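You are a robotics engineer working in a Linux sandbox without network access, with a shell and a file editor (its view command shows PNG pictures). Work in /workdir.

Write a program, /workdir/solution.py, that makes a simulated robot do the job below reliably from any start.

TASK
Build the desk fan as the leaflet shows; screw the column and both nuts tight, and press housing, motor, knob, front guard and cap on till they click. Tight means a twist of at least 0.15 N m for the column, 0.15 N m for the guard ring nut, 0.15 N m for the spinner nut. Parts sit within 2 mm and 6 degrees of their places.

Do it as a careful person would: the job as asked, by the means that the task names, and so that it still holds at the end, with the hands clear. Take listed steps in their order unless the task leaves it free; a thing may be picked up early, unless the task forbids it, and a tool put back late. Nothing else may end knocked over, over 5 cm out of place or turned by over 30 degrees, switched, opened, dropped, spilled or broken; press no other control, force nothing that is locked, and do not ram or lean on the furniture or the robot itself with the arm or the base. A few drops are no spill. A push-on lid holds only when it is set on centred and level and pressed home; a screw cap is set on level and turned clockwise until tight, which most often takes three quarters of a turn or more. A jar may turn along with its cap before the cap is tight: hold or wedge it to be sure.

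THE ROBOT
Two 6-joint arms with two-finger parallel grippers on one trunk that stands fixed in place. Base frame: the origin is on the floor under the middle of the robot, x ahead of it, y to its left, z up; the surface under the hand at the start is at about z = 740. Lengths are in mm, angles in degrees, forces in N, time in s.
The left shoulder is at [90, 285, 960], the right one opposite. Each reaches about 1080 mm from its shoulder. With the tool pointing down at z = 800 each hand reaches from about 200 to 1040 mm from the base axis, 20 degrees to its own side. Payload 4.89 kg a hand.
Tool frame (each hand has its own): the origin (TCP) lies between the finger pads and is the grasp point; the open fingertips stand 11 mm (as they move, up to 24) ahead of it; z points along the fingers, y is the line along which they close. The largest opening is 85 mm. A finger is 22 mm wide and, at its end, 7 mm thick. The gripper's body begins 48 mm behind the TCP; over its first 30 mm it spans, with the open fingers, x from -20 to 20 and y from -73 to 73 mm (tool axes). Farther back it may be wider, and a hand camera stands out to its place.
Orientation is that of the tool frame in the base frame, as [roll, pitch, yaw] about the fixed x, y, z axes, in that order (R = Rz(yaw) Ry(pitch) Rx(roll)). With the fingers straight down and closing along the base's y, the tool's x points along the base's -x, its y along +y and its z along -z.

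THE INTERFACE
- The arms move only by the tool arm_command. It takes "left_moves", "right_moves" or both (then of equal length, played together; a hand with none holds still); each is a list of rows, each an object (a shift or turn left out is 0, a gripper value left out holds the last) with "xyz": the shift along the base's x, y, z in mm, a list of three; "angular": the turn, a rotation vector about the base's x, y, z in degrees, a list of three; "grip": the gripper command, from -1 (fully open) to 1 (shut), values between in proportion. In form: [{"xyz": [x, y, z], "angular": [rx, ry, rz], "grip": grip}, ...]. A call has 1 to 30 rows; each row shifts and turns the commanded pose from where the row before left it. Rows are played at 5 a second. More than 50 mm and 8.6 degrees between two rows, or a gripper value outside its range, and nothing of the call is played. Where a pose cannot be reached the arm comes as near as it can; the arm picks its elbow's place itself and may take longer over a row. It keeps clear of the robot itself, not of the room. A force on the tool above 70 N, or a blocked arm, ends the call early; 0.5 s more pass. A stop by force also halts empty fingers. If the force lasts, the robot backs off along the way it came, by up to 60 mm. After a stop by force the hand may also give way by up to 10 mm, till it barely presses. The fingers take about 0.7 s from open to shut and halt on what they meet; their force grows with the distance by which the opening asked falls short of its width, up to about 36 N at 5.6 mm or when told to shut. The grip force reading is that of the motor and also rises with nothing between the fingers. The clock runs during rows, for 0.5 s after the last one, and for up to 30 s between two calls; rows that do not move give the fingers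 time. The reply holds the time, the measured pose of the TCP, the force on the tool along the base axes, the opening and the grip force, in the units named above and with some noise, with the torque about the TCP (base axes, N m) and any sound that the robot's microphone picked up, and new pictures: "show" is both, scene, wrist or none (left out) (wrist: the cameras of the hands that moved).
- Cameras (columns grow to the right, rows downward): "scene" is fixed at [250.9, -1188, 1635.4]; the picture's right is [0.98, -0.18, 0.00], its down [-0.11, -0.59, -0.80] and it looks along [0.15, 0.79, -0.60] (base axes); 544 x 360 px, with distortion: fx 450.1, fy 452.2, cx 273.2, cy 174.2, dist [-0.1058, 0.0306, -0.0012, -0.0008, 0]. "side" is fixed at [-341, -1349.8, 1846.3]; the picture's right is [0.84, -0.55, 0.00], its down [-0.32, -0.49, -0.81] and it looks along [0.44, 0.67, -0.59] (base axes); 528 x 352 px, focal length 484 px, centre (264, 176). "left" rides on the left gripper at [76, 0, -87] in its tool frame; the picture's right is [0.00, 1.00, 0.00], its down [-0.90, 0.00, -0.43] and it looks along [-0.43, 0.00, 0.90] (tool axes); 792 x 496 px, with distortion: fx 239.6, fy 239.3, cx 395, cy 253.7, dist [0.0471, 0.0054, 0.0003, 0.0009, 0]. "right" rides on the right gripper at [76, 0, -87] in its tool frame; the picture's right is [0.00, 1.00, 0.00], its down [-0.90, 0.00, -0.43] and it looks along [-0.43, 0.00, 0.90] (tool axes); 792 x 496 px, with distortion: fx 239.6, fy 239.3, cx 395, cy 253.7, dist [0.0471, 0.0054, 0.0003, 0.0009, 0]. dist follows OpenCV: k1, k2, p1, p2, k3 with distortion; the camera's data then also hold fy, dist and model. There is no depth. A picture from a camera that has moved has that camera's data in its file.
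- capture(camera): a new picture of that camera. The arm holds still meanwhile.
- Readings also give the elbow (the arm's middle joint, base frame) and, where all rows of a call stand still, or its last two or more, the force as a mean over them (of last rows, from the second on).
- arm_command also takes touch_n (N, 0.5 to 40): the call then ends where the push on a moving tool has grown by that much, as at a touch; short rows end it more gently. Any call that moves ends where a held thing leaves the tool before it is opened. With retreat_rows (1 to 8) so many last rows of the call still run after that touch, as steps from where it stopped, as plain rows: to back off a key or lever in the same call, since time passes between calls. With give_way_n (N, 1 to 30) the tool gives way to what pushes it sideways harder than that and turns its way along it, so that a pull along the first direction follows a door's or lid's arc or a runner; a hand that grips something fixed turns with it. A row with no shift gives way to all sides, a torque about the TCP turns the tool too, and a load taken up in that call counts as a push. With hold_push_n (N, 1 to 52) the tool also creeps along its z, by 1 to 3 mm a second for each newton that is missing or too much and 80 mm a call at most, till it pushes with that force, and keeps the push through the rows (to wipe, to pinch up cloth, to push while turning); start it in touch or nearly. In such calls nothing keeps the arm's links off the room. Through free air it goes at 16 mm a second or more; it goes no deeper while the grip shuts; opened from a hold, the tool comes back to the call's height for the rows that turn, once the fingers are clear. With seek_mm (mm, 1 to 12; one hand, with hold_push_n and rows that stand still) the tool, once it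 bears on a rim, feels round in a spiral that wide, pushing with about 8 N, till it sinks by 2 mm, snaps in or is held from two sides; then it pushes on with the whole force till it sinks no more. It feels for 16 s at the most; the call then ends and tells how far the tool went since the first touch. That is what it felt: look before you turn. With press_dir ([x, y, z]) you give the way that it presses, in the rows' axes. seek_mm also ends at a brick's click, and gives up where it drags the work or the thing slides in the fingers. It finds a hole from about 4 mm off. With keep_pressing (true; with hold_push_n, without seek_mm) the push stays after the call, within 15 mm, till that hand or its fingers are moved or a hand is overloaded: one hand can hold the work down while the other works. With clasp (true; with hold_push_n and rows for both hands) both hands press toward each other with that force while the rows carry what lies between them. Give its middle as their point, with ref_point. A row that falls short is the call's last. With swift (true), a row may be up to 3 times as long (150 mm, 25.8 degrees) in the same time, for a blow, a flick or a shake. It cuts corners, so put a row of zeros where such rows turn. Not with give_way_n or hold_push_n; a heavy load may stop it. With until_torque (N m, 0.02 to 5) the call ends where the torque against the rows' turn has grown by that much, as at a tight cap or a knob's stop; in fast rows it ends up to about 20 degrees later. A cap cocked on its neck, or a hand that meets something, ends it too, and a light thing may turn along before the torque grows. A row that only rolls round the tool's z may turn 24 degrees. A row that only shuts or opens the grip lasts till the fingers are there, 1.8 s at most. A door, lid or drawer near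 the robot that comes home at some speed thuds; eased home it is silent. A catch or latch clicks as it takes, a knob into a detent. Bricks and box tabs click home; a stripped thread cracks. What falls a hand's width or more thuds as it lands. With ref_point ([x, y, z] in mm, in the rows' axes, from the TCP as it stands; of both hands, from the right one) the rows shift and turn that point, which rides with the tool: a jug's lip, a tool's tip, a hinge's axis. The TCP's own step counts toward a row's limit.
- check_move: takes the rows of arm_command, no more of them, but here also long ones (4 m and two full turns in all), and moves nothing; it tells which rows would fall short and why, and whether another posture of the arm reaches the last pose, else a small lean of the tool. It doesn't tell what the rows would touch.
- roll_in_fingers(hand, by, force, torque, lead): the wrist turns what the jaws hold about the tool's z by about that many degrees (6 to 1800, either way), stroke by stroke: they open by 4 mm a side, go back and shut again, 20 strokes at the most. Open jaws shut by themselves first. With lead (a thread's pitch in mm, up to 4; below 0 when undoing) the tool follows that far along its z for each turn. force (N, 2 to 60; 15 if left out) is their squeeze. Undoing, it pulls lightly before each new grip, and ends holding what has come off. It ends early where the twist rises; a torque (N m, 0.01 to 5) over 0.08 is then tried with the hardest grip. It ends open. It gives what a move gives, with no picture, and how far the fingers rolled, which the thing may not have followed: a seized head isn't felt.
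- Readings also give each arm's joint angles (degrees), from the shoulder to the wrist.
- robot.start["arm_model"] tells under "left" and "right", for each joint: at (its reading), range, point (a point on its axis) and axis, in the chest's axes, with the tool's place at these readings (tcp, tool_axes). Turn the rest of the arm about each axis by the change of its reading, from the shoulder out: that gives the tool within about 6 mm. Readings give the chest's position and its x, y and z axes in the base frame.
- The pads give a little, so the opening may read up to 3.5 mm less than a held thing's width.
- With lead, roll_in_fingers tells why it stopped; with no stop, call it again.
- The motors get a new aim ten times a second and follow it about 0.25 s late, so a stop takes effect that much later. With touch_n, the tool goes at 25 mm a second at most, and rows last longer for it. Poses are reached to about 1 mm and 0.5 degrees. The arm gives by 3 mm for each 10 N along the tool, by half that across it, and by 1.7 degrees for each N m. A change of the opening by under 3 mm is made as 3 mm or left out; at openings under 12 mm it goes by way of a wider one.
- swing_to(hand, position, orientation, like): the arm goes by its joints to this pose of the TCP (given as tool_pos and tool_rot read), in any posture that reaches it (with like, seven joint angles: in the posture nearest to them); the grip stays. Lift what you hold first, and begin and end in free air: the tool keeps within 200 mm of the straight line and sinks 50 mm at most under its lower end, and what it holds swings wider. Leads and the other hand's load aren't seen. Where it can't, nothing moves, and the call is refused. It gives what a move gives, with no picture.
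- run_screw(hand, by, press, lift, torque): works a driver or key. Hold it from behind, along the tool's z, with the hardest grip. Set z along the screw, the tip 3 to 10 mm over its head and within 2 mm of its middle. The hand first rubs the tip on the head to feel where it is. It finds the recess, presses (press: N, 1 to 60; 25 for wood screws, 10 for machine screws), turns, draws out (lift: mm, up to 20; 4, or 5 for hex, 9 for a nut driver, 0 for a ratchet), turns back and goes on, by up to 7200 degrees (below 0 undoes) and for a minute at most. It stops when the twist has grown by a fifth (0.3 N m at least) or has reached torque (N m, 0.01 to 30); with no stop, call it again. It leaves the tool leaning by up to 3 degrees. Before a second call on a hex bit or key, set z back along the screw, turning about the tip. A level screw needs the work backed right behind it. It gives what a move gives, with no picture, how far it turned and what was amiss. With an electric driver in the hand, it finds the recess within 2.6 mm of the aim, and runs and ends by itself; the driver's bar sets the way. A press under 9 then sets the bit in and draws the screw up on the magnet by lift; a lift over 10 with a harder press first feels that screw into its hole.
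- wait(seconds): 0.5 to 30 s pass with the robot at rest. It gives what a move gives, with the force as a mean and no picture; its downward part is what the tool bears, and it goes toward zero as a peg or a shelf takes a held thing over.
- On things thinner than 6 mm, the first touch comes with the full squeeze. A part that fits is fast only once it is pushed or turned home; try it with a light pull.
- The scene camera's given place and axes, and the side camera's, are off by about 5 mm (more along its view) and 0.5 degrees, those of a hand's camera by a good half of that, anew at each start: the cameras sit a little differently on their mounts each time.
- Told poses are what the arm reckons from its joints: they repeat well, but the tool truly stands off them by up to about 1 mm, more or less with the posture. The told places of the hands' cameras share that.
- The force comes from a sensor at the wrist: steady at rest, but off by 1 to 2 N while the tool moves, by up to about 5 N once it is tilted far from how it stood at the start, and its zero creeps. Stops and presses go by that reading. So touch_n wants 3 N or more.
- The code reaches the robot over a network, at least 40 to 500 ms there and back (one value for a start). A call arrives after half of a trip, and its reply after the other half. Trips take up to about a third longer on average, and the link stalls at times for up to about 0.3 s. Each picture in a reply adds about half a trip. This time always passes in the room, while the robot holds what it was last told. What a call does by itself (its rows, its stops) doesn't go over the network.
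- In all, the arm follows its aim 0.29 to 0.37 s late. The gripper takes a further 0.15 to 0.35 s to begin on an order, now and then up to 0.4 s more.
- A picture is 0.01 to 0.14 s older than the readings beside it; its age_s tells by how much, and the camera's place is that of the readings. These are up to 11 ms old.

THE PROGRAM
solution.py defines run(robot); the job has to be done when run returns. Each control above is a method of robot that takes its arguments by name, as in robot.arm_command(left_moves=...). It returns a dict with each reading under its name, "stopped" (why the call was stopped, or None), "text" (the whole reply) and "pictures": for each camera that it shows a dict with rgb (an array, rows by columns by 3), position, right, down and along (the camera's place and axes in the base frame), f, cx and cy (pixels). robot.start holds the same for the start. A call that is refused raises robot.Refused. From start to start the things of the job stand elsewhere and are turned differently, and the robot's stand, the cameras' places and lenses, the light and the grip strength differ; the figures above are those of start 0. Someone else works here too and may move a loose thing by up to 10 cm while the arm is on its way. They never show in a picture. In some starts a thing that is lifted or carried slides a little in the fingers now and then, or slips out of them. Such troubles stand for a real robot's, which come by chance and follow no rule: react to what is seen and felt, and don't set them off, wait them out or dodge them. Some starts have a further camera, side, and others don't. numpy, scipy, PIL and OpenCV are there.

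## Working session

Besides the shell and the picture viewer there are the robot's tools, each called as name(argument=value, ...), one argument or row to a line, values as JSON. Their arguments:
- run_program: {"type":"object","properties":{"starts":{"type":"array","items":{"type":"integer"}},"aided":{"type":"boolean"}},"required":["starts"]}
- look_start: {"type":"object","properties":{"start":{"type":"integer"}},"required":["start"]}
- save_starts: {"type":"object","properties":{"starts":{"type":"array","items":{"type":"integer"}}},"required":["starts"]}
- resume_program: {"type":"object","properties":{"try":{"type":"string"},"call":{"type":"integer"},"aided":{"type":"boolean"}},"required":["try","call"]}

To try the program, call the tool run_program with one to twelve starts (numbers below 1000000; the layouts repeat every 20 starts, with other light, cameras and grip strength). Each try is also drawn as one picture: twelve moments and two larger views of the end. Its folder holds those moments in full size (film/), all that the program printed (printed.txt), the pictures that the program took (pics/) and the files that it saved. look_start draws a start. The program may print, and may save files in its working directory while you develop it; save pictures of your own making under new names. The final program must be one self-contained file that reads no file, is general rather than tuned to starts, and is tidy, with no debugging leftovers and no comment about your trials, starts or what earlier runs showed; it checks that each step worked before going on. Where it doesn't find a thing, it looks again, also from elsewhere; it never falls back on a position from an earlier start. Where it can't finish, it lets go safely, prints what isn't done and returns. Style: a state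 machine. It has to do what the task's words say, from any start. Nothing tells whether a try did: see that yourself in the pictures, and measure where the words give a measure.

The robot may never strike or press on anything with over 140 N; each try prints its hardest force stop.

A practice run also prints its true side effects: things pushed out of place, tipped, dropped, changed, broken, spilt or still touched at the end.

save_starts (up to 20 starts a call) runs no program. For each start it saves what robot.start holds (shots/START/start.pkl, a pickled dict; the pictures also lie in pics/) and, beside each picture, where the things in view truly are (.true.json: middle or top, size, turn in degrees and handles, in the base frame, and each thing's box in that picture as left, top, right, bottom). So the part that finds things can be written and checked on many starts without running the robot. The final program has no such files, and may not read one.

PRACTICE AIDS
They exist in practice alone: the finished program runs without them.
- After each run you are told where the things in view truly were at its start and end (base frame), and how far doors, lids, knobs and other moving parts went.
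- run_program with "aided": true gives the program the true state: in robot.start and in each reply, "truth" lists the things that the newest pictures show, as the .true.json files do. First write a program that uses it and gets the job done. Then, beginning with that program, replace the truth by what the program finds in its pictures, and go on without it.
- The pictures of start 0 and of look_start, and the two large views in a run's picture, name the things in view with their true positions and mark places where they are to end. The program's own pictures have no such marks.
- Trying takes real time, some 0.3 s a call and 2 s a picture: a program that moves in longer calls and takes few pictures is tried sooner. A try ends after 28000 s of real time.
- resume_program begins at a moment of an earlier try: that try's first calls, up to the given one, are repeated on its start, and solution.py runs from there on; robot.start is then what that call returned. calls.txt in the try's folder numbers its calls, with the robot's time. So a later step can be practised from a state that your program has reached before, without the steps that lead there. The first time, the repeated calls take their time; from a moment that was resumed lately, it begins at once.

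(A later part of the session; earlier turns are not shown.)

```bash
cd /workdir; cat src/d_arm.py src/e_plan.py
```

```text
# ---------------------------------------------------------------- the arms

class Setback(Exception):
    """Something did not go as it was meant to."""


@dataclass
class Load:
    """The part in a hand."""
    kind: Kind
    held: Pose              # in the tool's frame
    width: float


def hand_balls(gap):
    """Balls (x, y, z, radius in the tool's frame) that cover the gripper and its camera."""
    tip, inner = tip_ahead(gap), gap / 2
    balls = []
    for s in (-1, 1):
        balls += [(x, s * (inner + 3.5), tip - 3.5, 3.5) for x in (-8, 0, 8)]
        balls += [(x, s * (inner + 6.3), tip - back, 6.3) for x in (-5.5, 5.5) for back in (12, 22, 32)]
        balls += [(x, s * (inner + 15), tip - 50, 14) for x in (-5, 5)]
        balls += [(0, s * (30 + 0.27 * gap), -64, 22), (0, s * 20, -70, 24)]
        balls += [(82, s * 14, -100, 30)]
    balls += [(0, 0, z, 46) for z in (-105, -140, -175)] + [(48, 0, -125, 30)]
    return np.array(balls, float)


class Arm:
    """One arm: its readings, its kinematics, and its moves."""

    def __init__(self, robot, side):
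        self.robot, self.side, self.eye = robot, side, Eye()
        self.load, self.clicked = None, False
        model = robot.start["arm_model"][side]
        chest = Pose(np.array(robot.start["chest position"], float), np.array(robot.start["chest axes"], float).T)
        self.used = [k for k, (low, high) in enumerate(model["range"]) if high > low]
        self.zero, self.range, points, axes = (np.array(model[k], float)[self.used]
                                               for k in ("at", "range", "point", "axis"))
        self.points, self.axes = chest.place(points), axes @ chest.axes.T
        self.axes /= np.linalg.norm(self.axes, axis=1, keepdims=True)
        self.read(robot.start)
        self.home = self.pose

    def read(self, reply):
        self.pose = Pose(np.array(reply[self.side + "_tool_pos"], float),
                         Rotation.from_euler("xyz", reply[self.side + "_tool_rot"], degrees=True).as_matrix())
        self.joints = np.array(reply[self.side + "_joint angles"], float)[self.used]
        self.force = np.array(reply[self.side + "_force"], float)
        self.torque = np.array(reply[self.side + "_wrist_torque"], float)
        self.gap = float(reply[self.side + "_finger_gap"])

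    # -- kinematics

    def chain(self, joints):
        """A point on each joint's axis, the axes, and the tool's pose."""
        at, axes, pivots, directions = np.zeros(3), np.eye(3), [], []
        for point, axis, change in zip(self.points, self.axes, joints - self.zero):
            pivots.append(at + axes @ point)
            directions.append(axes @ axis)
            axes = axes @ turn(axis * change)
            at = pivots[-1] - axes @ point
        return np.array(pivots), np.array(directions), Pose(at, axes) @ self.home

    def solve(self, pose, near=None):
        """Joint angles for a pose of the tool, well inside their ranges, or None."""
        joints = (self.joints if near is None else near).copy()
        for _ in range(30):
            pivots, axes, tool = self.chain(joints)
            miss = np.r_[pose.at - tool.at, 200 * np.radians(rotation_vector(pose.axes @ tool.axes.T))]
            if length(miss) < 0.2:
                joints[5] = wrap(joints[5])
                inside = (joints > self.range[:, 0] + (4, 4, 10, 4, 4, 6)) & (joints < self.range[:, 1] - 6)
                return joints if inside.all() and length(pivots[4] - pivots[1]) > 175 else None
            rates = np.c_[np.cross(axes, tool.at - pivots), 200 * axes]
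            change = np.degrees(np.linalg.solve(rates @ rates.T + 25 * np.eye(6), rates @ miss))
            joints += change * min(1, 25 / np.abs(change[:5]).max())
        return None

    def link_balls(self, joints):
        """Balls (x, y, z, radius) that cover the arm up to the wrist, and the tool's pose."""
        pivots, axes, tool = self.chain(joints)
        elbow = pivots[2] + axes[1] * ((pivots[1] - pivots[2]) @ axes[1])
        wrist = pivots[4] + axes[4] * ((pivots[5] - pivots[4]) @ axes[4])
        links = [(pivots[1], elbow, 7, 65), (pivots[2], pivots[3], 8, 60), (pivots[4], wrist, 3, 62)]
        return np.vstack([np.c_[np.linspace(a, b, count), np.full(count, radius)]
                          for a, b, count, radius in links]), tool

    # -- moves

    def send(self, rows, **options):
        """Plays rows. Gives the last reply; a stop that the options do not ask for is a setback."""
        for first in range(0, len(rows), 30):
            last = first + 30 >= len(rows)
            extras = {key: value for key, value in options.items() if last or key != "show"}
            reply = self.robot.arm_command(**{self.side + "_moves": rows[first:first + 30]}, **extras)
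            self.read(reply)
            self.clicked |= "snap" in reply["text"]
            if reply["stopped"]:
                break
        stopped = reply["stopped"] or ""
        if self.load and ("left the tool" in stopped or self.gap < max(self.load.width - 5, 2.5)):
            name, self.load = self.load.kind.name, None
            raise Setback(f"the {name} slipped out of the fingers")
        if stopped and ("blocked" in stopped or not options.keys() & {"touch_n", "until_torque", "seek_mm"}):
            raise Setback(stopped)
        return reply

    def follow(self, poses, step=35.0, **options):
        """Moves straight from pose to pose; gives whether it got to the last."""
        rows = []
        for start, end in zip([self.pose, *poses], poses):
            shift, spin = end.at - start.at, rotation_vector(end.axes @ start.axes.T)
            count = int(np.ceil(max(length(shift) / step, length(spin) / 8, 1e-3)))
            rows += [{"xyz": (shift / count).tolist(), "angular": (spin / count).tolist()}] * count
        return not self.send(rows, **options)["stopped"]

    def settle(self, pose, within=0.35):
        """Takes out what a move has left between the tool and the pose."""
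        for _ in range(4):
            miss = pose.at - self.pose.at
            spin = rotation_vector(pose.axes @ self.pose.axes.T)
            if length(miss[:2]) < within and abs(miss[2]) < 3 * within and length(spin) < within:
                return
            if length(miss) > 25 or length(spin) > 6:
                break
            self.send([{"xyz": miss.tolist(), "angular": spin.tolist()}, {}])
        if length(pose.at - self.pose.at) > 2 + within:
            raise Setback("the arm does not get to its place")

    def open(self, gap):
        self.load = None
        self.send([{"grip": float(np.clip(1 - 2 * gap / FULL_GAP, -1, 1))}])

    def shut_on(self, load):
        self.send([{"grip": 1.0}])
        if not max(load.width - 4, 3) < self.gap < load.width + 2:
            raise Setback(f"the fingers did not close on the {load.kind.name}")
        self.load = load

    def unload(self):
        """Rises till the tool no longer presses."""
        for _ in range(5):
            if self.force[2] < 2:
                return
            self.send([{"xyz": [0, 0, self.force[2] / 3.2]}, {}, {}])

    def look(self):
        picture = self.send([{}], show="wrist")["pictures"][self.side]
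        held = self.load.held.place(self.load.kind.hull) if self.load else None
        return View(self.eye, picture, self.pose, self.gap, held)


# ---------------------------------------------------------------- planning

def fingers_down(at, yaw, tilt=0.0):
    """A pose of the tool that points down, tilted about the line along which the fingers close."""
    return Pose(np.array(at, float), turn_z(yaw) @ FINGERS_DOWN @ turn([0, tilt, 0]))


def yaw_of(tool):
    return np.degrees(np.arctan2(-tool.axes[0, 1], tool.axes[1, 1]))


def gripping(grip, tilt=0.0, cost=0.0):
    """The tool's poses on a part for a grip, each as (width, pose in the part's frame, cost)."""
    tips = (*grip.tips[:2], max(grip.tips[2], grip.floor + 2 + 11 * abs(np.sin(np.radians(tilt)))))
    flips = (0,) if grip.spins == ALL_ROUND and not any(tips[:2]) else (0, 180)
    return [(grip.width, upright(0, 0, 0, spin) @ fingers_down(tips, 0, tilt) @ upright(0, 0, -tip_ahead(grip.width), flip),
             cost) for spin in grip.spins for flip in flips]


def gripping_lying(body, lean, along, cost):
    """The same for a round part on its side; at a lean of 90 the fingers point straight down."""
    past = min(6, body.radius - 2 - 11 * abs(np.cos(np.radians(lean))))
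    width = 2 * body.radius
    return [(width, fingers_down((past, 0, along), 0, -lean) @ upright(0, 0, -tip_ahead(width), flip), cost)
            for flip in (0, 180)]


def backed_off(pose, distance):
    return pose.shifted(-distance * pose.axes[:, 2])


@dataclass
class Plan:
    """How an arm takes a part, and how it puts it into the fan or onto another place of the table."""
    arm: Arm
    thing: Thing
    load: Load
    gap: float              # the opening on the way to the part
    pick: Pose              # of the tool
    put: Pose               # of the tool
    aside: Thing = None     # the part at that other place


class Bench:
    """What is known to be where, and the ways of the arms between it all."""

    def __init__(self, arms):
        self.arms, self.room, self.fan, self.loose = arms, None, None, []

    def things(self, without=()):
        known = [self.fan, *self.loose, *(self.room.strangers if self.room else [])]
        return [thing for thing in known if thing is not None and thing not in without]

    # -- clearance

    def clearance(self, balls, without=()):
        """The least distance of the balls from the table, the room and the things."""
        points, radii = balls[:, :3], balls[:, 3]
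        if self.room is None:
            return np.inf
        least = (np.minimum(points[:, 2] - TABLE, self.room.distance(points) - 8) - radii).min()
        for thing in self.things(without):
            near = np.linalg.norm(points - thing.pose.at, axis=1) < radii + thing.kind.reach + thing.kind.height + 30
            if near.any():
                least = min(least, (thing.distance(points[near]) - radii[near]).min())
        return least

    @staticmethod
    def hand(tools, gap, load=None):
        balls = hand_balls(gap)
        if load:
            balls = np.vstack([balls, np.c_[load.held.place(load.kind.hull), np.zeros(len(load.kind.hull))]])
        return np.vstack([np.c_[tool.place(balls[:, :3]), balls[:, 3]] for tool in tools])

    def way_is_free(self, arm, postures, gap, margin, load=None, without=(), alone=False):
        """Whether the arm keeps clear in these postures; alone leaves out the other arm."""
        links, tools = zip(*map(arm.link_balls, postures))
        links, hand = np.vstack(links), self.hand(tools, gap, load)
        if self.clearance(links) < 0 or self.clearance(hand, without) < margin:
            return False
        if alone:
            return True
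        other = next(other for other in self.arms if other is not arm)
        theirs = np.vstack([other.link_balls(other.joints)[0], self.hand([other.pose], other.gap)])
        mine = np.vstack([links, hand[hand[:, 3] > 20]])
        return (np.linalg.norm(mine[:, None, :3] - theirs[:, :3], axis=-1) - mine[:, 3:] - theirs[:, 3]).min() > 15

    def can_reach(self, arm, tools, gap, margin, without=()):
        postures = [arm.solve(tools[0])]
        for tool in tools[1:]:
            postures.append(None if postures[-1] is None else arm.solve(tool, postures[-1]))
        return (all(posture is not None for posture in postures)
                and self.way_is_free(arm, postures, gap, margin, without=without, alone=True))

    # -- ways

    def route(self, arm, goal, into=()):
        """Poses up, across and down to the goal, as low as is free; the last stretch may lead into things."""
        def column(pose, joints):
            postures = [joints]
            while postures[-1] is not None and len(postures) < 11:
                postures.append(arm.solve(pose.raised(30 * len(postures)), postures[-1]))
            return [posture for posture in postures if posture is not None]

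        ups, downs = column(arm.pose, arm.joints), column(goal, arm.solve(goal))
        for up, down in sorted(product(range(len(ups)), range(len(downs))), key=lambda pair: sum(pair) + max(pair)):
            start, end = ups[up], downs[down]
            span = length(goal.raised(30 * down).at - arm.pose.raised(30 * up).at)
            across = np.linspace(start, end, int(max(span / 25, np.abs(end - start).max() / 8)) + 2)
            if (all(self.way_is_free(arm, postures, arm.gap, 12, arm.load) for postures in (across[[0, -1]], across))
                    and self.way_is_free(arm, downs[:down + 1], arm.gap, 0, without=into)):
                return [arm.pose.raised(30 * up), *(arm.chain(joints)[2] for joints in across[1:-1]),
                        goal.raised(30 * down), goal]
        raise Setback("there is no free way")

    def free_turn(self, arm, way):
        """How far the wrist can turn about the upright tool: anticlockwise for way 1, else clockwise."""
        step = 10 * way * np.sign(arm.chain(arm.joints)[1][5] @ UP)
        for count in range(1, 36):
            joints = arm.joints + (0, 0, 0, 0, 0, count * step)
            if (abs(joints[5]) > arm.range[5, 1] - 8
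                    or self.clearance(self.hand([arm.pose.spun(10 * way * count)], arm.gap + 10), [self.fan]) < 5):
                break
        return 10 * (count - 1)

    def outlooks(self, arm, spot, yaw, height=150.0):
        """Poses from which the arm's camera sees the spot: straight down at first, else aslant."""
        yaws = yaw + np.array(sorted(range(-180, 180, 20), key=abs))
        for tilt, rise in ((0, 0), (0, 35), (0, 80), (20, 20), (40, 30), (0, 150), (40, 110)):
            for angle, sign in product(yaws, (1, -1) if tilt else (1,)):
                axes = fingers_down(spot, angle, sign * tilt).axes
                pose = Pose(spot - axes @ (CAMERA_IN_TOOL + (height + rise) * UP), axes)
                if (self.clearance(self.hand([pose], arm.gap, arm.load)) > 14
                        and self.can_reach(arm, [pose], arm.gap, 14)):
                    yield pose

    # -- grasps

    def grasps(self, thing, choices):
        """The free ones of the choices (width, tool's pose on the part, cost), as (cost, load, gap, pick)."""
        period = thing.stance.period if thing.stance.name == "upright" else 0
        found = []
        for alike, (width, on_part, cost) in product(np.arange(0, 360, period or 360), choices):
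            pick = thing.pose @ upright(0, 0, 0, alike) @ on_part
            for extra in (16, 9):
                gap = min(width + extra, FULL_GAP)
                balls = self.hand([backed_off(pick, back) for back in (0, 20, 40)], gap)
                if (balls[:, 2] - balls[:, 3]).min() > TABLE + 0.5:
                    free = self.clearance(balls + (0, 0, 12, 0) * (balls[:, 2:3] < TABLE + 14), [thing])
                    if free > 2:
                        found.append((cost + 2 * (16 - extra) + 3 * max(10 - free, 0),
                                      Load(thing.kind, on_part.inverse(), width), gap, pick))
                        break
        return found

    def reachable(self, grasps, thing, arms):
        """The grasps that one of the arms can make, the best first."""
        def cost(option):
            arm, (base, _, _, pick) = option
            swing = length(rotation_vector(pick.axes @ arm.pose.axes.T))
            return base + swing / 30 + 40 * arms.index(arm)

        arms = [arm for arm in arms if length((thing.middle - arm.points[0])[:2]) < 1080]
        for arm, (_, load, gap, pick) in sorted(product(arms, grasps), key=cost):
            if self.can_reach(arm, [pick, backed_off(pick, 45)], gap, -2, [thing]):
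                yield arm, load, gap, pick

    def seat_for(self, arm, load, step, near):
        """The tool's pose that puts the load into its seat, turned as little as need be from near."""
        seat = self.fan.pose @ step.seat(step.home)
        spins = (0,) if step.kind.period else ALL_ROUND
        gap = load.width + 10

        def cost(put):
            cramped = max(4 - self.clearance(self.hand([put], gap)), 0)
            return 200 * round(cramped) + length(rotation_vector(put.axes @ near.axes.T))

        for put in sorted((seat.spun(spin) @ load.held.inverse() for spin in spins), key=cost):
            if self.can_reach(arm, [put.raised(8), put.raised(step.entry - step.home + 30)], gap, 4, [self.fan]):
                return put
        return None

    def spot_for(self, arm, load, stance, near, without):
        """The load on a free and handy place of the table near a point, or None."""
        spots = np.array(list(product(np.arange(40, 460, 20) + self.room.front, np.arange(-480, 481, 20), [TABLE + 10])))
        free = np.min([self.room.distance(spots) - 50, spots[:, 0] - self.room.front + 25,
                       np.linalg.norm((spots - self.fan.middle)[:, :2], axis=1) - 150]
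                      + [np.linalg.norm((spots - thing.middle)[:, :2], axis=1)
                         - max(thing.kind.reach, thing.kind.height * 0.75) for thing in self.things(without)], axis=0)
        free -= max(load.kind.reach, load.kind.height * 0.75 * (stance.name != "upright"))
        reach = np.linalg.norm((spots - arm.points[0])[:, :2], axis=1)
        cost = np.linalg.norm(spots - near, axis=1) - 12 * np.minimum(free, 50)
        usable = np.flatnonzero((free > 12) & (reach > 380) & (reach < 760))
        handy = (k for k in usable[np.argsort(cost[usable])]
                 if self.can_reach(arm, [fingers_down(spots[k] + (0, y, 20), 0) for y in (-30, 30)], 0, -50, without))
        for k in islice(handy, 12):
            options = [upright(*spots[k, :2], TABLE, yaw) @ stance.rest for yaw in range(0, 360, 30)]
            puts = [(pose, pose @ load.held.inverse()) for pose in options]
            outward = (spots[k] - arm.points[0]) * (1, 1, 0)
            for pose, put in sorted(puts, key=lambda pair: length(rotation_vector(pair[1].axes @ arm.pose.axes.T))
                                    - 0.3 * pair[1].axes[:, 2] @ outward):
                tools = [put.raised(8), backed_off(put, 50), put.raised(40)]
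                if (self.clearance(self.hand(tools, load.width + 14), without) > 6
                        and self.can_reach(arm, tools, load.width + 14, 6, without)):
                    return Thing(load.kind, stance, pose)
        return None

    def plans(self, thing, step, arms):
        """Ways to get the part into the fan, or else to a place or a stance from which that works."""
        kind = thing.kind
        if thing.stance.name == "upright":
            for arm, load, gap, pick in self.reachable(self.grasps(thing, gripping(kind.grips[0])), thing, arms):
                put = self.seat_for(arm, load, step, pick)
                if put:
                    yield Plan(arm, thing, load, gap, pick, put)
            moves = [(thing.stance, [choice for grip in kind.grips for tilt in (0, -15, 15, -28, 28, -40, 40)
                                     for choice in gripping(grip, tilt, abs(tilt))])]
        else:
            body = kind.blocks[0]
            moves = [(kind.stances[0], [choice for lean in (38, 45, 52) for choice
                                        in gripping_lying(body, lean, max(0.65 * body.high, 10), abs(lean - 40))]),
                     (thing.stance, [choice for lean in (90, 70, 110, 55, 125) for choice
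                                     in gripping_lying(body, lean, body.high / 2, abs(lean - 90))])]
        for stance, choices in moves:
            for arm, load, gap, pick in islice(self.reachable(self.grasps(thing, choices), thing, arms), 6):
                aside = self.spot_for(arm, load, stance, thing.middle, [thing])
                if aside:
                    yield Plan(arm, thing, load, gap, pick, aside.pose @ load.held.inverse(), aside)
```

```bash
cd /workdir; cat src/f_job.py dev/z_debug.py
```

```text
# ---------------------------------------------------------------- the job

class Job:
    """The state machine. Each state is a method that returns the next one."""

    SETBACKS_A_STEP = 7
    SURVEY = [(440, 340), (580, 340), (720, 340), (720, 110), (580, 110), (440, 110)]
    SURVEY_HEIGHT = 1040.0

    def __init__(self, robot):
        self.robot = robot
        self.arms = [Arm(robot, side) for side in SIDES]
        self.bench = Bench(self.arms)
        self.done = 0               # steps of the leaflet
        self.setbacks = 0           # in the present step
        self.moves_aside = 0        # in the present step
        self.plan = None
        self.gripped = None         # how the part showed in the fingers when they closed
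        self.fan_seen_by = None
        self.calibrated = False

    @property
    def step(self):
        return STEPS[self.done]

    def run(self):
        state = self.set_up
        while state:
            try:
                state = state()
            except (Setback, self.robot.Refused) as setback:
                print(f"{state.__name__}: {setback}")
                self.setbacks += 1
                state = self.recover if self.setbacks <= self.SETBACKS_A_STEP else self.finish

    # -- helpers

    def travel(self, arm, goal, into=()):
        arm.follow(self.bench.route(arm, goal, into), 25 if arm.load else 40)
        if length(goal.at - arm.pose.at) > 3 or length(rotation_vector(goal.axes @ arm.pose.axes.T)) > 2:
            arm.settle(goal, 1.0)

    def park(self, arm):
        place = fingers_down((430, np.sign(arm.points[0][1]) * 350, 1090), 0)
        if length(place.at - arm.pose.at) > 10:
            self.travel(arm, place)

    def make_room_for(self, arm):
        for other in self.arms:
            if other is not arm:
                self.park(other)

    def survey(self):
        """Pictures of the whole table from above, by both hands."""
        views = []
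        for arm in self.arms:
            self.make_room_for(arm)
            arm.open(FULL_GAP)
            for x, y in self.SURVEY:
                self.travel(arm, fingers_down((x, np.sign(arm.points[0][1]) * y, self.SURVEY_HEIGHT), 0))
                views.append(arm.look())
        return views

    def take_stock(self, views):
        """Finds the fan and the parts that are still loose."""
        fan, *loose = find_parts(views, self.bench.room, [fan_after(self.done)] + [s.kind for s in STEPS[self.done:]])
        if fan is None:
            raise Setback("the fan's base is not to be seen")
        self.bench.fan, self.bench.loose, self.fan_seen_by = fan, [thing for thing in loose if thing], None

    def look_down(self, arm, thing, yaw, height=145.0):
        spot = thing.middle * (1, 1, 0) + thing.pose.place(thing.stance.outline.points)[:, 2].mean() * UP
        pose = next(self.bench.outlooks(arm, spot, yaw, height), None)
        if pose is None:
            raise Setback(f"the {arm.side} hand gets no view of the {thing.kind.name}")
        self.travel(arm, pose)
        return arm.look()

    def examine(self, arm, thing, yaw):
        """The thing as the hand's camera sees it from straight above; from another side if need be."""
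        misses = 0
        for _ in range(4):
            found = locate(self.look_down(arm, thing, yaw + 100 * misses), thing)
            if found and length(found.middle - thing.middle) < 6:
                return found
            thing, misses = found or thing, misses + (found is None)
            if misses == 2:
                break
        raise Setback(f"the {thing.kind.name} is not where it was")

    def first_plan(self, thing, arms):
        return next(self.bench.plans(thing, self.step, arms), None)

    def place_in_hand(self, arm):
        """Where the hand's camera shows the held part, in the tool's frame."""
        view, load = arm.look(), arm.load
        fit = fit_outline([view], load.kind.outline, view.tool @ load.held, (8, 5, 3, 1.5), beside_load=False)
        return Fit(view.tool.inverse() @ fit.pose, fit.support, fit.in_sight)

    def height_of_load(self):
        arm = self.plan.arm
        return (arm.pose @ self.plan.load.held).at[2] - TABLE

    def set_down(self, arm, aside):
        """Puts the held part on the table."""
        put = aside.pose @ arm.load.held.inverse()
        self.travel(arm, put.raised(20))
        arm.follow([put.raised(-5)], 2.5, touch_n=4)
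        if arm.pose.at[2] > put.at[2] + 10:
            self.bench.room.strangers.append(standing(STRANGER, upright(*aside.middle)))
            raise Setback("the place on the table is not free")
        arm.unload()
        arm.open(arm.load.width + 14)
        arm.follow([backed_off(arm.pose, 50)], 20)
        self.bench.loose.append(aside)

    # -- states

    def set_up(self):
        """Learns the room, each camera's mount, and where the parts are."""
        for arm in self.arms:
            arm.follow([arm.pose.raised(max(self.SURVEY_HEIGHT + 20 - arm.pose.at[2], 0))])
        views = self.survey()
        room = self.bench.room = Room.seen_in(views)
        table = np.array(list(product(np.arange(30, 400, 12) + room.front, range(-450, 450, 12), [TABLE])))
        for arm in self.arms:
            arm.eye.learn_grey([view for view in views if view.eye is arm.eye], table)
        self.take_stock(views)
        for arm in self.arms[::-1]:
            self.calibrate(arm)
        self.take_stock(views)
        self.calibrated = True
        return self.choose

    def calibrate(self, arm):
        """Corrects the camera's mount from views of the base at several turns of the wrist."""
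        self.make_room_for(arm)
        fan, views, starts = self.bench.fan, [], []
        bearing = np.degrees(np.arctan2(*(fan.middle - arm.points[0])[1::-1]))
        for yaw, height in zip(range(-150, 151, 60), (150, 230) * 3):
            view = self.look_down(arm, fan, bearing + yaw, height)
            found = locate(view, fan, 20)
            if found:
                views.append(view)
                starts.append(found.pose)
        if len(views) < 4:
            raise Setback("the fan's base is not where it was")
        if fit_outline(views, fan.kind.outline, starts[0], (6, 4, 2, 1.5), eye=arm.eye, starts=starts).support < 0.5:
            arm.eye.mount = np.zeros(6)
            raise Setback("the views of the fan's base do not agree")

    def search(self):
        self.take_stock(self.survey())
        return self.choose

    def choose(self):
        """Picks the next part of the leaflet, and the arm for it."""
        if self.done == len(STEPS):
            return self.finish
        for thing in self.bench.loose:
            if thing.kind is self.step.kind:
                self.plan = self.first_plan(thing, sorted(self.arms, key=lambda arm: abs(arm.points[0][1] - thing.middle[1])))
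                if self.plan and self.moves_aside < 5:
                    return self.inspect
        raise Setback(f"no {self.step.kind.name} is in sight and in reach")

    def inspect(self):
        """Measures the fan and the part with the hand that is to join them."""
        arm, thing = self.plan.arm, self.plan.thing
        self.make_room_for(arm)
        arm.open(self.plan.gap)
        if self.fan_seen_by is not arm and not self.plan.aside:
            self.bench.fan, self.fan_seen_by = self.examine(arm, self.bench.fan, yaw_of(self.plan.put)), arm
        thing.pose = self.examine(arm, thing, yaw_of(self.plan.pick)).pose
        plan = self.first_plan(thing, [arm])
        if plan is None:
            self.moves_aside += 1
            return self.choose
        self.plan = plan
        return self.pick

    def pick(self):
        plan, arm = self.plan, self.plan.arm
        if abs(arm.gap - plan.gap) > 2:
            arm.open(plan.gap)
        tips = plan.pick.place(tip_ahead(plan.load.width) * UP)
        depth = plan.thing.pose.place(plan.thing.kind.hull)[:, 2].max() + 14 - tips[2]
        hover = backed_off(plan.pick, depth / -plan.pick.axes[2, 2])
        self.travel(arm, hover)
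        arm.settle(hover, 0.6)
        if not arm.follow([plan.pick], 5, touch_n=5):
            raise Setback(f"the fingers met something on the way to the {plan.thing.kind.name}")
        arm.shut_on(plan.load)
        slack = arm.pose.local(plan.thing.pose.at) - plan.load.held.at
        plan.load.held = plan.load.held.shifted(slack * (1, 0, 1))
        self.bench.loose.remove(plan.thing)
        if plan.aside:
            return self.move_aside
        self.gripped = self.place_in_hand(arm)
        if length(self.gripped.pose.at - plan.load.held.at) > 3.5:
            arm.open(plan.gap)
            raise Setback(f"the {plan.thing.kind.name} sits off the middle of the fingers")
        return self.carry

    def move_aside(self):
        """Stands the part where it can be taken from straight above."""
        self.moves_aside += 1
        self.set_down(self.plan.arm, self.plan.aside)
        return self.choose

    def carry(self):
        """Brings the part over its seat, and checks the fan's place and the hold on the way."""
        plan, arm, step = self.plan, self.plan.arm, self.step
        fan = self.examine(arm, self.bench.fan, yaw_of(plan.put))
        if length(fan.middle - self.bench.fan.middle) > 1.2 or self.fan_seen_by is not arm:
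            self.bench.fan = fan
        plan.put = self.bench.seat_for(arm, plan.load, step, plan.put)
        if plan.put is None:
            raise Setback(f"the seat of the {step.kind.name} is out of reach")
        self.travel(arm, plan.put.raised(step.entry - step.home + 14), [self.bench.fan])
        now = self.place_in_hand(arm)
        if length(now.pose.at - self.gripped.pose.at) > 1.5:
            raise Setback(f"the {step.kind.name} has slid in the fingers")
        return self.insert

    def insert(self):
        """Lowers the part into its seat, feeling for the way in where it catches."""
        plan, arm, step = self.plan, self.plan.arm, self.step
        arm.clicked = False
        above = plan.put.raised(step.entry - step.home + 3)
        if arm.follow([above], 3, touch_n=4):
            arm.settle(above)
        for feel in (True, True, True, False):
            sink = self.height_of_load() - step.start + (0.5 if step.kind is REAR_GUARD else 3)
            arm.follow([arm.pose.raised(-sink)], 2, touch_n=4)
            if self.height_of_load() < step.start + 2:
                return {"lay": self.release, "click": self.press, "screw": self.screw}[step.fixing]
            if feel:
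                arm.send([{}] * 3, hold_push_n=8, seek_mm=4)
                arm.unload()
        raise Setback(f"the {step.kind.name} does not go into its seat")

    def press(self):
        arm = self.plan.arm
        for force in (18, 28, 38):
            if not arm.clicked:
                arm.send([{}] * 6, hold_push_n=force)
        if not arm.clicked:
            raise Setback(f"the {self.step.kind.name} does not click")
        return self.release

    def wind_back(self):
        """Lets go of the nut, turns the wrist back as far as is free, and grips again."""
        arm, load = self.plan.arm, self.plan.load
        arm.unload()
        arm.open(load.width + 10)
        start, angle = arm.pose, self.bench.free_turn(arm, 1)
        if angle:
            arm.send([{"angular": [0, 0, 20]}] * int(angle // 20) + [{}])
        arm.settle(Pose(start.at, arm.pose.axes), 0.8)
        arm.shut_on(load)

    def turn_on(self, pace, push, torque):
        """One clockwise stroke; gives whether the twist grew to torque."""
        arm = self.plan.arm
        rows = min(int(self.bench.free_turn(arm, -1) // pace), 30)
        return rows > 0 and bool(arm.send([{"angular": [0, 0, -pace]}] * rows, hold_push_n=push, until_torque=torque)["stopped"])

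    def screw(self):
        """Runs the thread down till it bears."""
        for _ in range(16):
            if self.bench.free_turn(self.plan.arm, -1) < 120:
                self.wind_back()
            if self.turn_on(10, 8, 0.13) and self.height_of_load() < self.step.home + 2:
                return self.tighten
        raise Setback(f"the {self.step.kind.name} does not run down its thread")

    def tighten(self):
        for torque in (0.24, 0.24, 0.2, 0.2):
            self.wind_back()
            if self.turn_on(4, 14, torque):
                return self.release
        raise Setback(f"the {self.step.kind.name} does not get tight")

    def release(self):
        arm = self.plan.arm
        arm.unload()
        arm.open(arm.load.width + (6 if self.step.kind is WEIGHT else 10))
        arm.follow([arm.pose.raised(30)], 12)
        self.bench.fan = standing(fan_after(self.done + 1), self.bench.fan.pose)
        return self.verify

    def verify(self):
        """Looks whether the fan shows the part in its seat."""
        arm = self.plan.arm
        self.done += 1
        self.setbacks = self.moves_aside = 0
        self.bench.fan, self.fan_seen_by = self.examine(arm, self.bench.fan, yaw_of(arm.pose)), arm
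        return self.choose

    def recover(self):
        """Frees the hands, setting down what they hold, and looks the table over again."""
        for arm in self.arms:
            arm.read(self.robot.wait(seconds=0.5))
            if arm.pose.at[2] < self.SURVEY_HEIGHT - 5:
                arm.unload()
                if not arm.load and arm.gap < self.plan.gap - 2:
                    arm.open(self.plan.gap)
                arm.follow([backed_off(arm.pose, 40) if not arm.load else arm.pose.raised(40)], 8)
            if arm.load:
                stance = self.plan.aside.stance if self.plan.aside else self.plan.thing.stance
                aside = self.bench.spot_for(arm, arm.load, stance, arm.pose.at, [])
                if aside is None:
                    raise Setback(f"there is no place for the {arm.load.kind.name}")
                self.set_down(arm, aside)
        self.moves_aside = 0
        return self.search if self.calibrated else self.set_up

    def finish(self):
        """Takes the hands clear and tells what is not done."""
        for arm in self.arms:
            try:
                self.park(arm)
            except (Setback, self.robot.Refused) as setback:
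                print(f"the {arm.side} hand stays where it is: {setback}")
        missing = [step.kind.name for step in STEPS[self.done:]]
        print("not fitted: " + ", ".join(missing) if missing else "the fan is built")


def run(robot):
    Job(robot).run()


# ---- development only
import json as _json, pickle as _pickle, time as _time, os as _os, sys as _sys, glob as _glob, traceback as _tb
_D=dict(n=0,t=0,calls=0,truth={})
_TN={'fan':'desk fan base','motor':'desk fan motor'}
def _r(v,k=1): return np.round(np.asarray(v,float),k).tolist()
def _log(*a):
    with open('log.txt','a') as f: print(*a,file=f)
def _note(reply):
    _D['t']=reply.get('time',_D['t']); _D['calls']+=1
    if 'truth' in reply and reply.get('pictures'):
        for n in {t['name'] for t in reply['truth']}: _D['truth'][n]=[t for t in reply['truth'] if t['name']==n]
def _true(name,at):
    c=_D['truth'].get(_TN.get(name,name))
    if not c: return ''
    t=min(c,key=lambda t:length(np.subtract(t['centre'][:2],at[:2])))
    return f"err {_r(at[:2]-t['centre'][:2])} tyaw {t['yaw']} tilt {t['tilt']} foot {t['foot_top_z'][0]}"
class _Robot:
    def __init__(s,r): s.r=r; s.start=r.start; s.Refused=r.Refused
    def __getattr__(s,n):
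        def f(**k):
            reply=getattr(s.r,n)(**k); _note(reply)
            ex=[l[:150] for l in reply['text'].split('\n') if l.strip() and not l.startswith(('time','left_','right_','chest','left joints','right joints','truth','picture'))]
            o={a:b for a,b in k.items() if not a.endswith('_moves')}; h='left' if 'left_moves' in k else 'right'
            if n=='arm_command' and (ex or set(o)-{'show'} or 'grip' in k[h+'_moves'][0]):
                _log(f"      c{_D['calls']} {h[0]} {len(k[h+'_moves'])}x {o} p{reply[h+'_tool_pos']} r{reply[h+'_tool_rot']} F{reply[h+'_force']} T{reply[h+'_wrist_torque']} g{reply[h+'_finger_gap']}",*ex)
            for h,p in (reply.get('pictures') or {}).items(): _D['pic']=p
            return reply
        return f
_look=Arm.look
def look(self):
    v=_look(self); _D['n']+=1; v.name=f"v{_D['n']:03d}"
    cv2.imwrite(v.name+'.png',_D['pic']['rgb'][...,::-1]); d={k:(x.tolist() if hasattr(x,'tolist') else x) for k,x in _D['pic'].items() if k!='rgb'}
    d.update(tool_at=v.tool.at.tolist(),tool_axes=v.tool.axes.tolist(),gap=v.gap,side=self.side,mount=self.eye.mount.tolist(),grey=self.eye.grey.tolist(),load=self.load and [self.load.kind.name,self.load.held.at.tolist(),self.load.held.axes.tolist()],done=_D['job'].done,truth=_D['truth'])
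    _json.dump(d,open(v.name+'.json','w')); return v
Arm.look=look
_locate=locate
def locate(view,thing,*a):
    f=_locate(view,thing,*a); g=f or thing; ft=fit_outline([view],g.stance.outline,g.pose,(1.5,))
    _log(f"    {view.name} locate {thing.kind.name} {'ok' if f else 'NONE'} at {_r(g.middle[:2])} yaw {rotation_vector((g.pose@g.stance.rest.inverse()).axes)[2]:.1f} moved {length(g.middle-thing.middle):.1f} sup {ft.support:.2f} sight {ft.in_sight:.2f} col {colour_share(view,g):.2f} cam {_r(view.camera().at-g.middle,0)}",_true(thing.kind.name,g.pose.place([0,0,g.kind.height/2])))
    return f
_pih=Job.place_in_hand
def place_in_hand(self,arm):
    f=_pih(self,arm); _log(f"    v{_D['n']:03d} inhand d {_r(f.pose.at-arm.load.held.at,2)} yaw {rotation_vector(f.pose.axes@arm.load.held.axes.T)[2]:.1f} sup {f.support:.2f} sight {f.in_sight:.2f}",_true(arm.load.kind.name,(arm.pose@arm.load.held).at)); return f
Job.place_in_hand=place_in_hand
_cal=Job.calibrate
def calibrate(self,arm): _cal(self,arm); _log('    mount',arm.side,_r(arm.eye.mount,2))
Job.calibrate=calibrate
_ts=Job.take_stock
def take_stock(self,views):
    _ts(self,views); _log('    stock',[(t.kind.name[-6:],t.stance.name[0],_r(t.middle[:2],0),round(t.score,2)) for t in self.bench.things()])
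Job.take_stock=take_stock
def _pack(t): return (t.kind.name,t.stance.name,t.pose.at,t.pose.axes)
def _state(name):
    f=getattr(Job,name)
    def g(self):
        if name=='choose':
            b=self.bench; r=b.room
            _pickle.dump(dict(done=self.done,eyes=[(a.eye.mount,a.eye.grey) for a in self.arms],room=(r.front,r.left,r.easel.at,r.easel.axes,[_pack(t) for t in r.strangers]),fan=_pack(b.fan),loose=[_pack(t) for t in b.loose]),open(f"state_{_D['calls']}.pkl",'wb'))
        x=''
        if self.plan and name in('release','press','screw','tighten'): x=f'h {self.height_of_load():.1f} (start {self.step.start} home {self.step.home})'
        if name=='pick': p=self.plan; x=f"{p.arm.side} {p.thing.kind.name} tilt {np.degrees(np.arccos(min(1,-p.pick.axes[2,2]))):.0f} aside {p.aside and _r(p.aside.middle,0)}"
        _log(f"[{self.done}] {name} c{_D['calls']} t{_D['t']:.0f} real {_time.time()-_D['t0']:.0f} {x}")
        try: return f(self)
        except Setback as e: _log('  SETBACK',e); raise
    g.__name__=name; setattr(Job,name,g)
for _n in _STATES: _state(_n)
def run(robot):
    _D['t0']=_time.time(); job=_D['job']=Job(_Robot(robot))
    if _RESUME:
        s=_pickle.load(open(_RESUME,'rb')); job.done=s['done']; job.calibrated=True; K={k.name:k for k in [st.kind for st in STEPS]+[STRANGER,fan_after(job.done)]}
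        un=lambda p:Thing(K[p[0]],[x for x in K[p[0]].stances if x.name==p[1]][0],Pose(p[2],p[3]))
        for a,(m,g) in zip(job.arms,s['eyes']): a.eye.mount,a.eye.grey=m,g
        r=s['room']; job.bench.room=Room(r[0],r[1],Pose(r[2],r[3]),220.,[un(p) for p in r[4]]); job.bench.fan=un(s['fan']); job.bench.loose=[un(p) for p in s['loose']]
        job.set_up=job.choose
    job.run()
```

```bash
cd /workdir; cat dev/off.py dev/fv.py dev/ih.py dev/pl.py; ls runs; ls runs/020_start12 | head -20
```

```text
import sys,glob,json,time,pickle; sys.path.insert(0,'/workdir/dev')
import numpy as np,cv2
from lay import layout
src=''.join(open(f).read() for f in sorted(glob.glob('/workdir/src/[a-y]_*.py')))
import types
S=types.ModuleType('S'); sys.modules['S']=S; exec(compile(src,'S','exec'),S.__dict__); globals().update({k:v for k,v in S.__dict__.items() if not k.startswith('__')})
TN={'fan':'desk fan base','motor':'desk fan motor'}; BASE=fan_after(0); KINDS=[BASE]+[s.kind for s in STEPS]
def loadview(f,eye,gap=85,held=None):
    f=f.replace('.png',''); d=json.load(open(f+'.json')); d['rgb']=cv2.imread(f+'.png')[...,::-1]
    r,dn,al=(np.array(d[k]) for k in ('right','down','along'))
    if 'tool_at' in d: tool=Pose(np.array(d['tool_at']),np.array(d['tool_axes'])); gap=d['gap']
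    else:
        x=-0.902*dn-0.431*al; z=-0.431*dn+0.902*al; R=np.c_[x,r,z]; tool=Pose(np.array(d['position'])-R@CAMERA_IN_TOOL,R)
    return View(eye,d,tool,gap,held)
def survey(k):
    D=glob.glob(f'/workdir/runs/01[89]_start{k}')[0]; eyes={h:Eye() for h in SIDES}; V=[]
    for h in SIDES:
        v=[loadview(f,eyes[h]) for f in sorted(glob.glob(f'{D}/sv*_{h}.png'))]; V+=v
    room=Room.seen_in(V); pts=np.array([(room.front+x,y,TABLE) for x in range(30,400,12) for y in range(-450,450,12)],float)
    for e in eyes.values(): e.learn_grey([v for v in V if v.eye is e],pts)
    return eyes,V,room
KN={k.name:k for k in KINDS}
def lv(D,n):
    f=f'{D}/v{n:03d}'; d=json.load(open(f+'.json')); e=Eye(); e.mount=np.array(d['mount']); e.grey=np.array(d['grey'])
    load=d['load'] and Load(KN[d['load'][0]],Pose(np.array(d['load'][1]),np.array(d['load'][2])),0)
    v=loadview(f,e,held=load and load.held.place(load.kind.hull)); v.load=load; v.d=d; return v
def tile(v,outl,c,span,size=300,beside=True):
    uv=v.project(c); s=max(abs(v.project(c+[0,span,0])-uv).max(),abs(v.project(c+[span,0,0])-uv).max()); k=size/2/s
    M=np.array([[k,0,size/2-k*uv[0]],[0,k,size/2-k*uv[1]]]); im=cv2.warpAffine(v.image,M,(size,size),flags=cv2.INTER_CUBIC); im=np.clip(im*1.1,0,255).astype(np.uint8)
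    if outl is not None:
      seen=v.snap(outl,2,beside)[0]
      for p in v.project(outl.points[seen]): cv2.circle(im,tuple(np.round((p*k+M[:,2])*8).astype(int)),8,(255,0,0),-1,cv2.LINE_AA,3)
    return im
def sheet(tiles,w=5):
    tiles=list(tiles)
    while len(tiles)%w: tiles.append(tiles[0]*0)
    cv2.imwrite('/tmp/m.png',np.vstack([np.hstack(tiles[i:i+w]) for i in range(0,len(tiles),w)])[...,::-1])
from off import *
import re
D=sys.argv[1]; L=open(D+'/log.txt').read(); T=[]
for n in map(int,sys.argv[2:]):
    v=lv(D,n); m=re.search(r'v%03d locate (.*?) (ok|NONE) at \[(.*?), (.*?)\] yaw (\S+)'%n,L)
    if not m: T.append(cv2.resize(v.image[:,148:644].clip(0,255).astype(np.uint8),(400,400))); continue
    k=fan_after(v.d['done']) if m[1]=='fan' else KN[m[1]]; st=k.stances[0]; p=upright(float(m[3]),float(m[4]),TABLE,float(m[5]))@st.rest
    T.append(tile(v,st.outline.placed(p),p.place([0,0,st.outline.points[:,2].mean()]),max(np.abs(st.outline.points[:,:2]).max()*1.1,40),400))
sheet(T,min(4,len(T)))
from off import *
import re
D=sys.argv[1]; ns=[int(a) for a in sys.argv[2:]] or [int(x) for x in re.findall(r'v(\d+) inhand',open(D+'/log.txt').read())]
T=[]
for n in ns:
    v=lv(D,n); p=v.tool@v.load.held; k=v.load.kind
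    T.append(tile(v,k.outline.placed(p),p.place([0,0,k.height*.6]),max(k.reach*1.1,30),250,False))
sheet(T,6)
import os; os.environ['OMP_NUM_THREADS']='1'; os.environ['OPENBLAS_NUM_THREADS']='1'
from off import *
from multiprocessing import Pool
cv2.setNumThreads(1)
class R: pass
def bench(k):
    r=R(); r.start=pickle.load(open(f'/workdir/shots/{k}/start.pkl','rb')); arms=[Arm(r,h) for h in SIDES]; B=Bench(arms)
    f=f'/tmp/found{k}.pkl'
    if not os.path.exists(f):
        eyes,V,room=survey(k); F=find_parts(V,room,KINDS); pickle.dump((room.front,room.left,room.easel,[s.pose for s in room.strangers],[(t.kind.stances.index(t.stance),t.pose) for t in F]),open(f,'wb'))
    a,b,c,d,F=pickle.load(open(f,'rb')); B.room=Room(a,b,c,220.,[standing(STRANGER,p) for p in d])
    F=[Thing(kd,kd.stances[i],p) for kd,(i,p) in zip(KINDS,F)]; B.fan=F[0]; B.loose=F[1:]; return B
def one(k):
    B=bench(k); o=f'{k}:'; t0=time.time(); worst=0
    for i,st in enumerate(STEPS):
        B.fan=standing(fan_after(i),B.fan.pose); th=B.loose[0]; o+=f' {th.kind.name.split()[-1][:3]}='
        for n in range(4):
            arms=sorted(B.arms,key=lambda a:abs(a.points[0][1]-th.middle[1])); t=time.time()
            p=next(B.plans(th,st,arms),None); worst=max(worst,time.time()-t)
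            if p is None: o+='NONE!!'; break
            tl=np.degrees(np.arccos(min(1,-p.pick.axes[2,2]))); o+=p.arm.side[0].upper()+(f'{tl:.0f}' if tl>1 else '')+('n' if p.gap<p.load.width+15 else '')
            if next(B.outlooks(p.arm,th.middle+[0,0,th.kind.height*0+20],0),None) is None: o+='(nolook)'
            if not p.aside: break
            o+='>'; th=B.loose[0]=p.aside
        B.loose.pop(0)
    return o+f' {time.time()-t0:.0f}s worst {worst:.1f}'
if __name__=='__main__':
  with Pool(2) as p:
    for o in p.imap(one,[int(a) for a in sys.argv[1:]] or range(20)): print(o,flush=True)
002_start0
003_start0
004_start0
005_start0
006_start0
007_start12
008_start12
009_start12
010_start12
011_start12
012_start12
013_start12
014_start12
015_start12
016_start12
017_start12
018_start0
018_start1
018_start2
018_start3
018_start4
018_start5
018_start6
018_start7
018_start8
018_start9
019_start10
019_start11
019_start12
019_start13
019_start14
019_start15
019_start16
019_start17
019_start18
019_start19
020_start12
calls.txt
film
film.png
log.txt
pics
printed.txt
solution.py
state_106.pkl
state_154.pkl
state_203.pkl
state_251.pkl
state_275.pkl
state_292.pkl
state_310.pkl
state_357.pkl
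state_379.pkl
state_403.pkl
state_465.pkl
state_489.pkl
state_534.pkl
```

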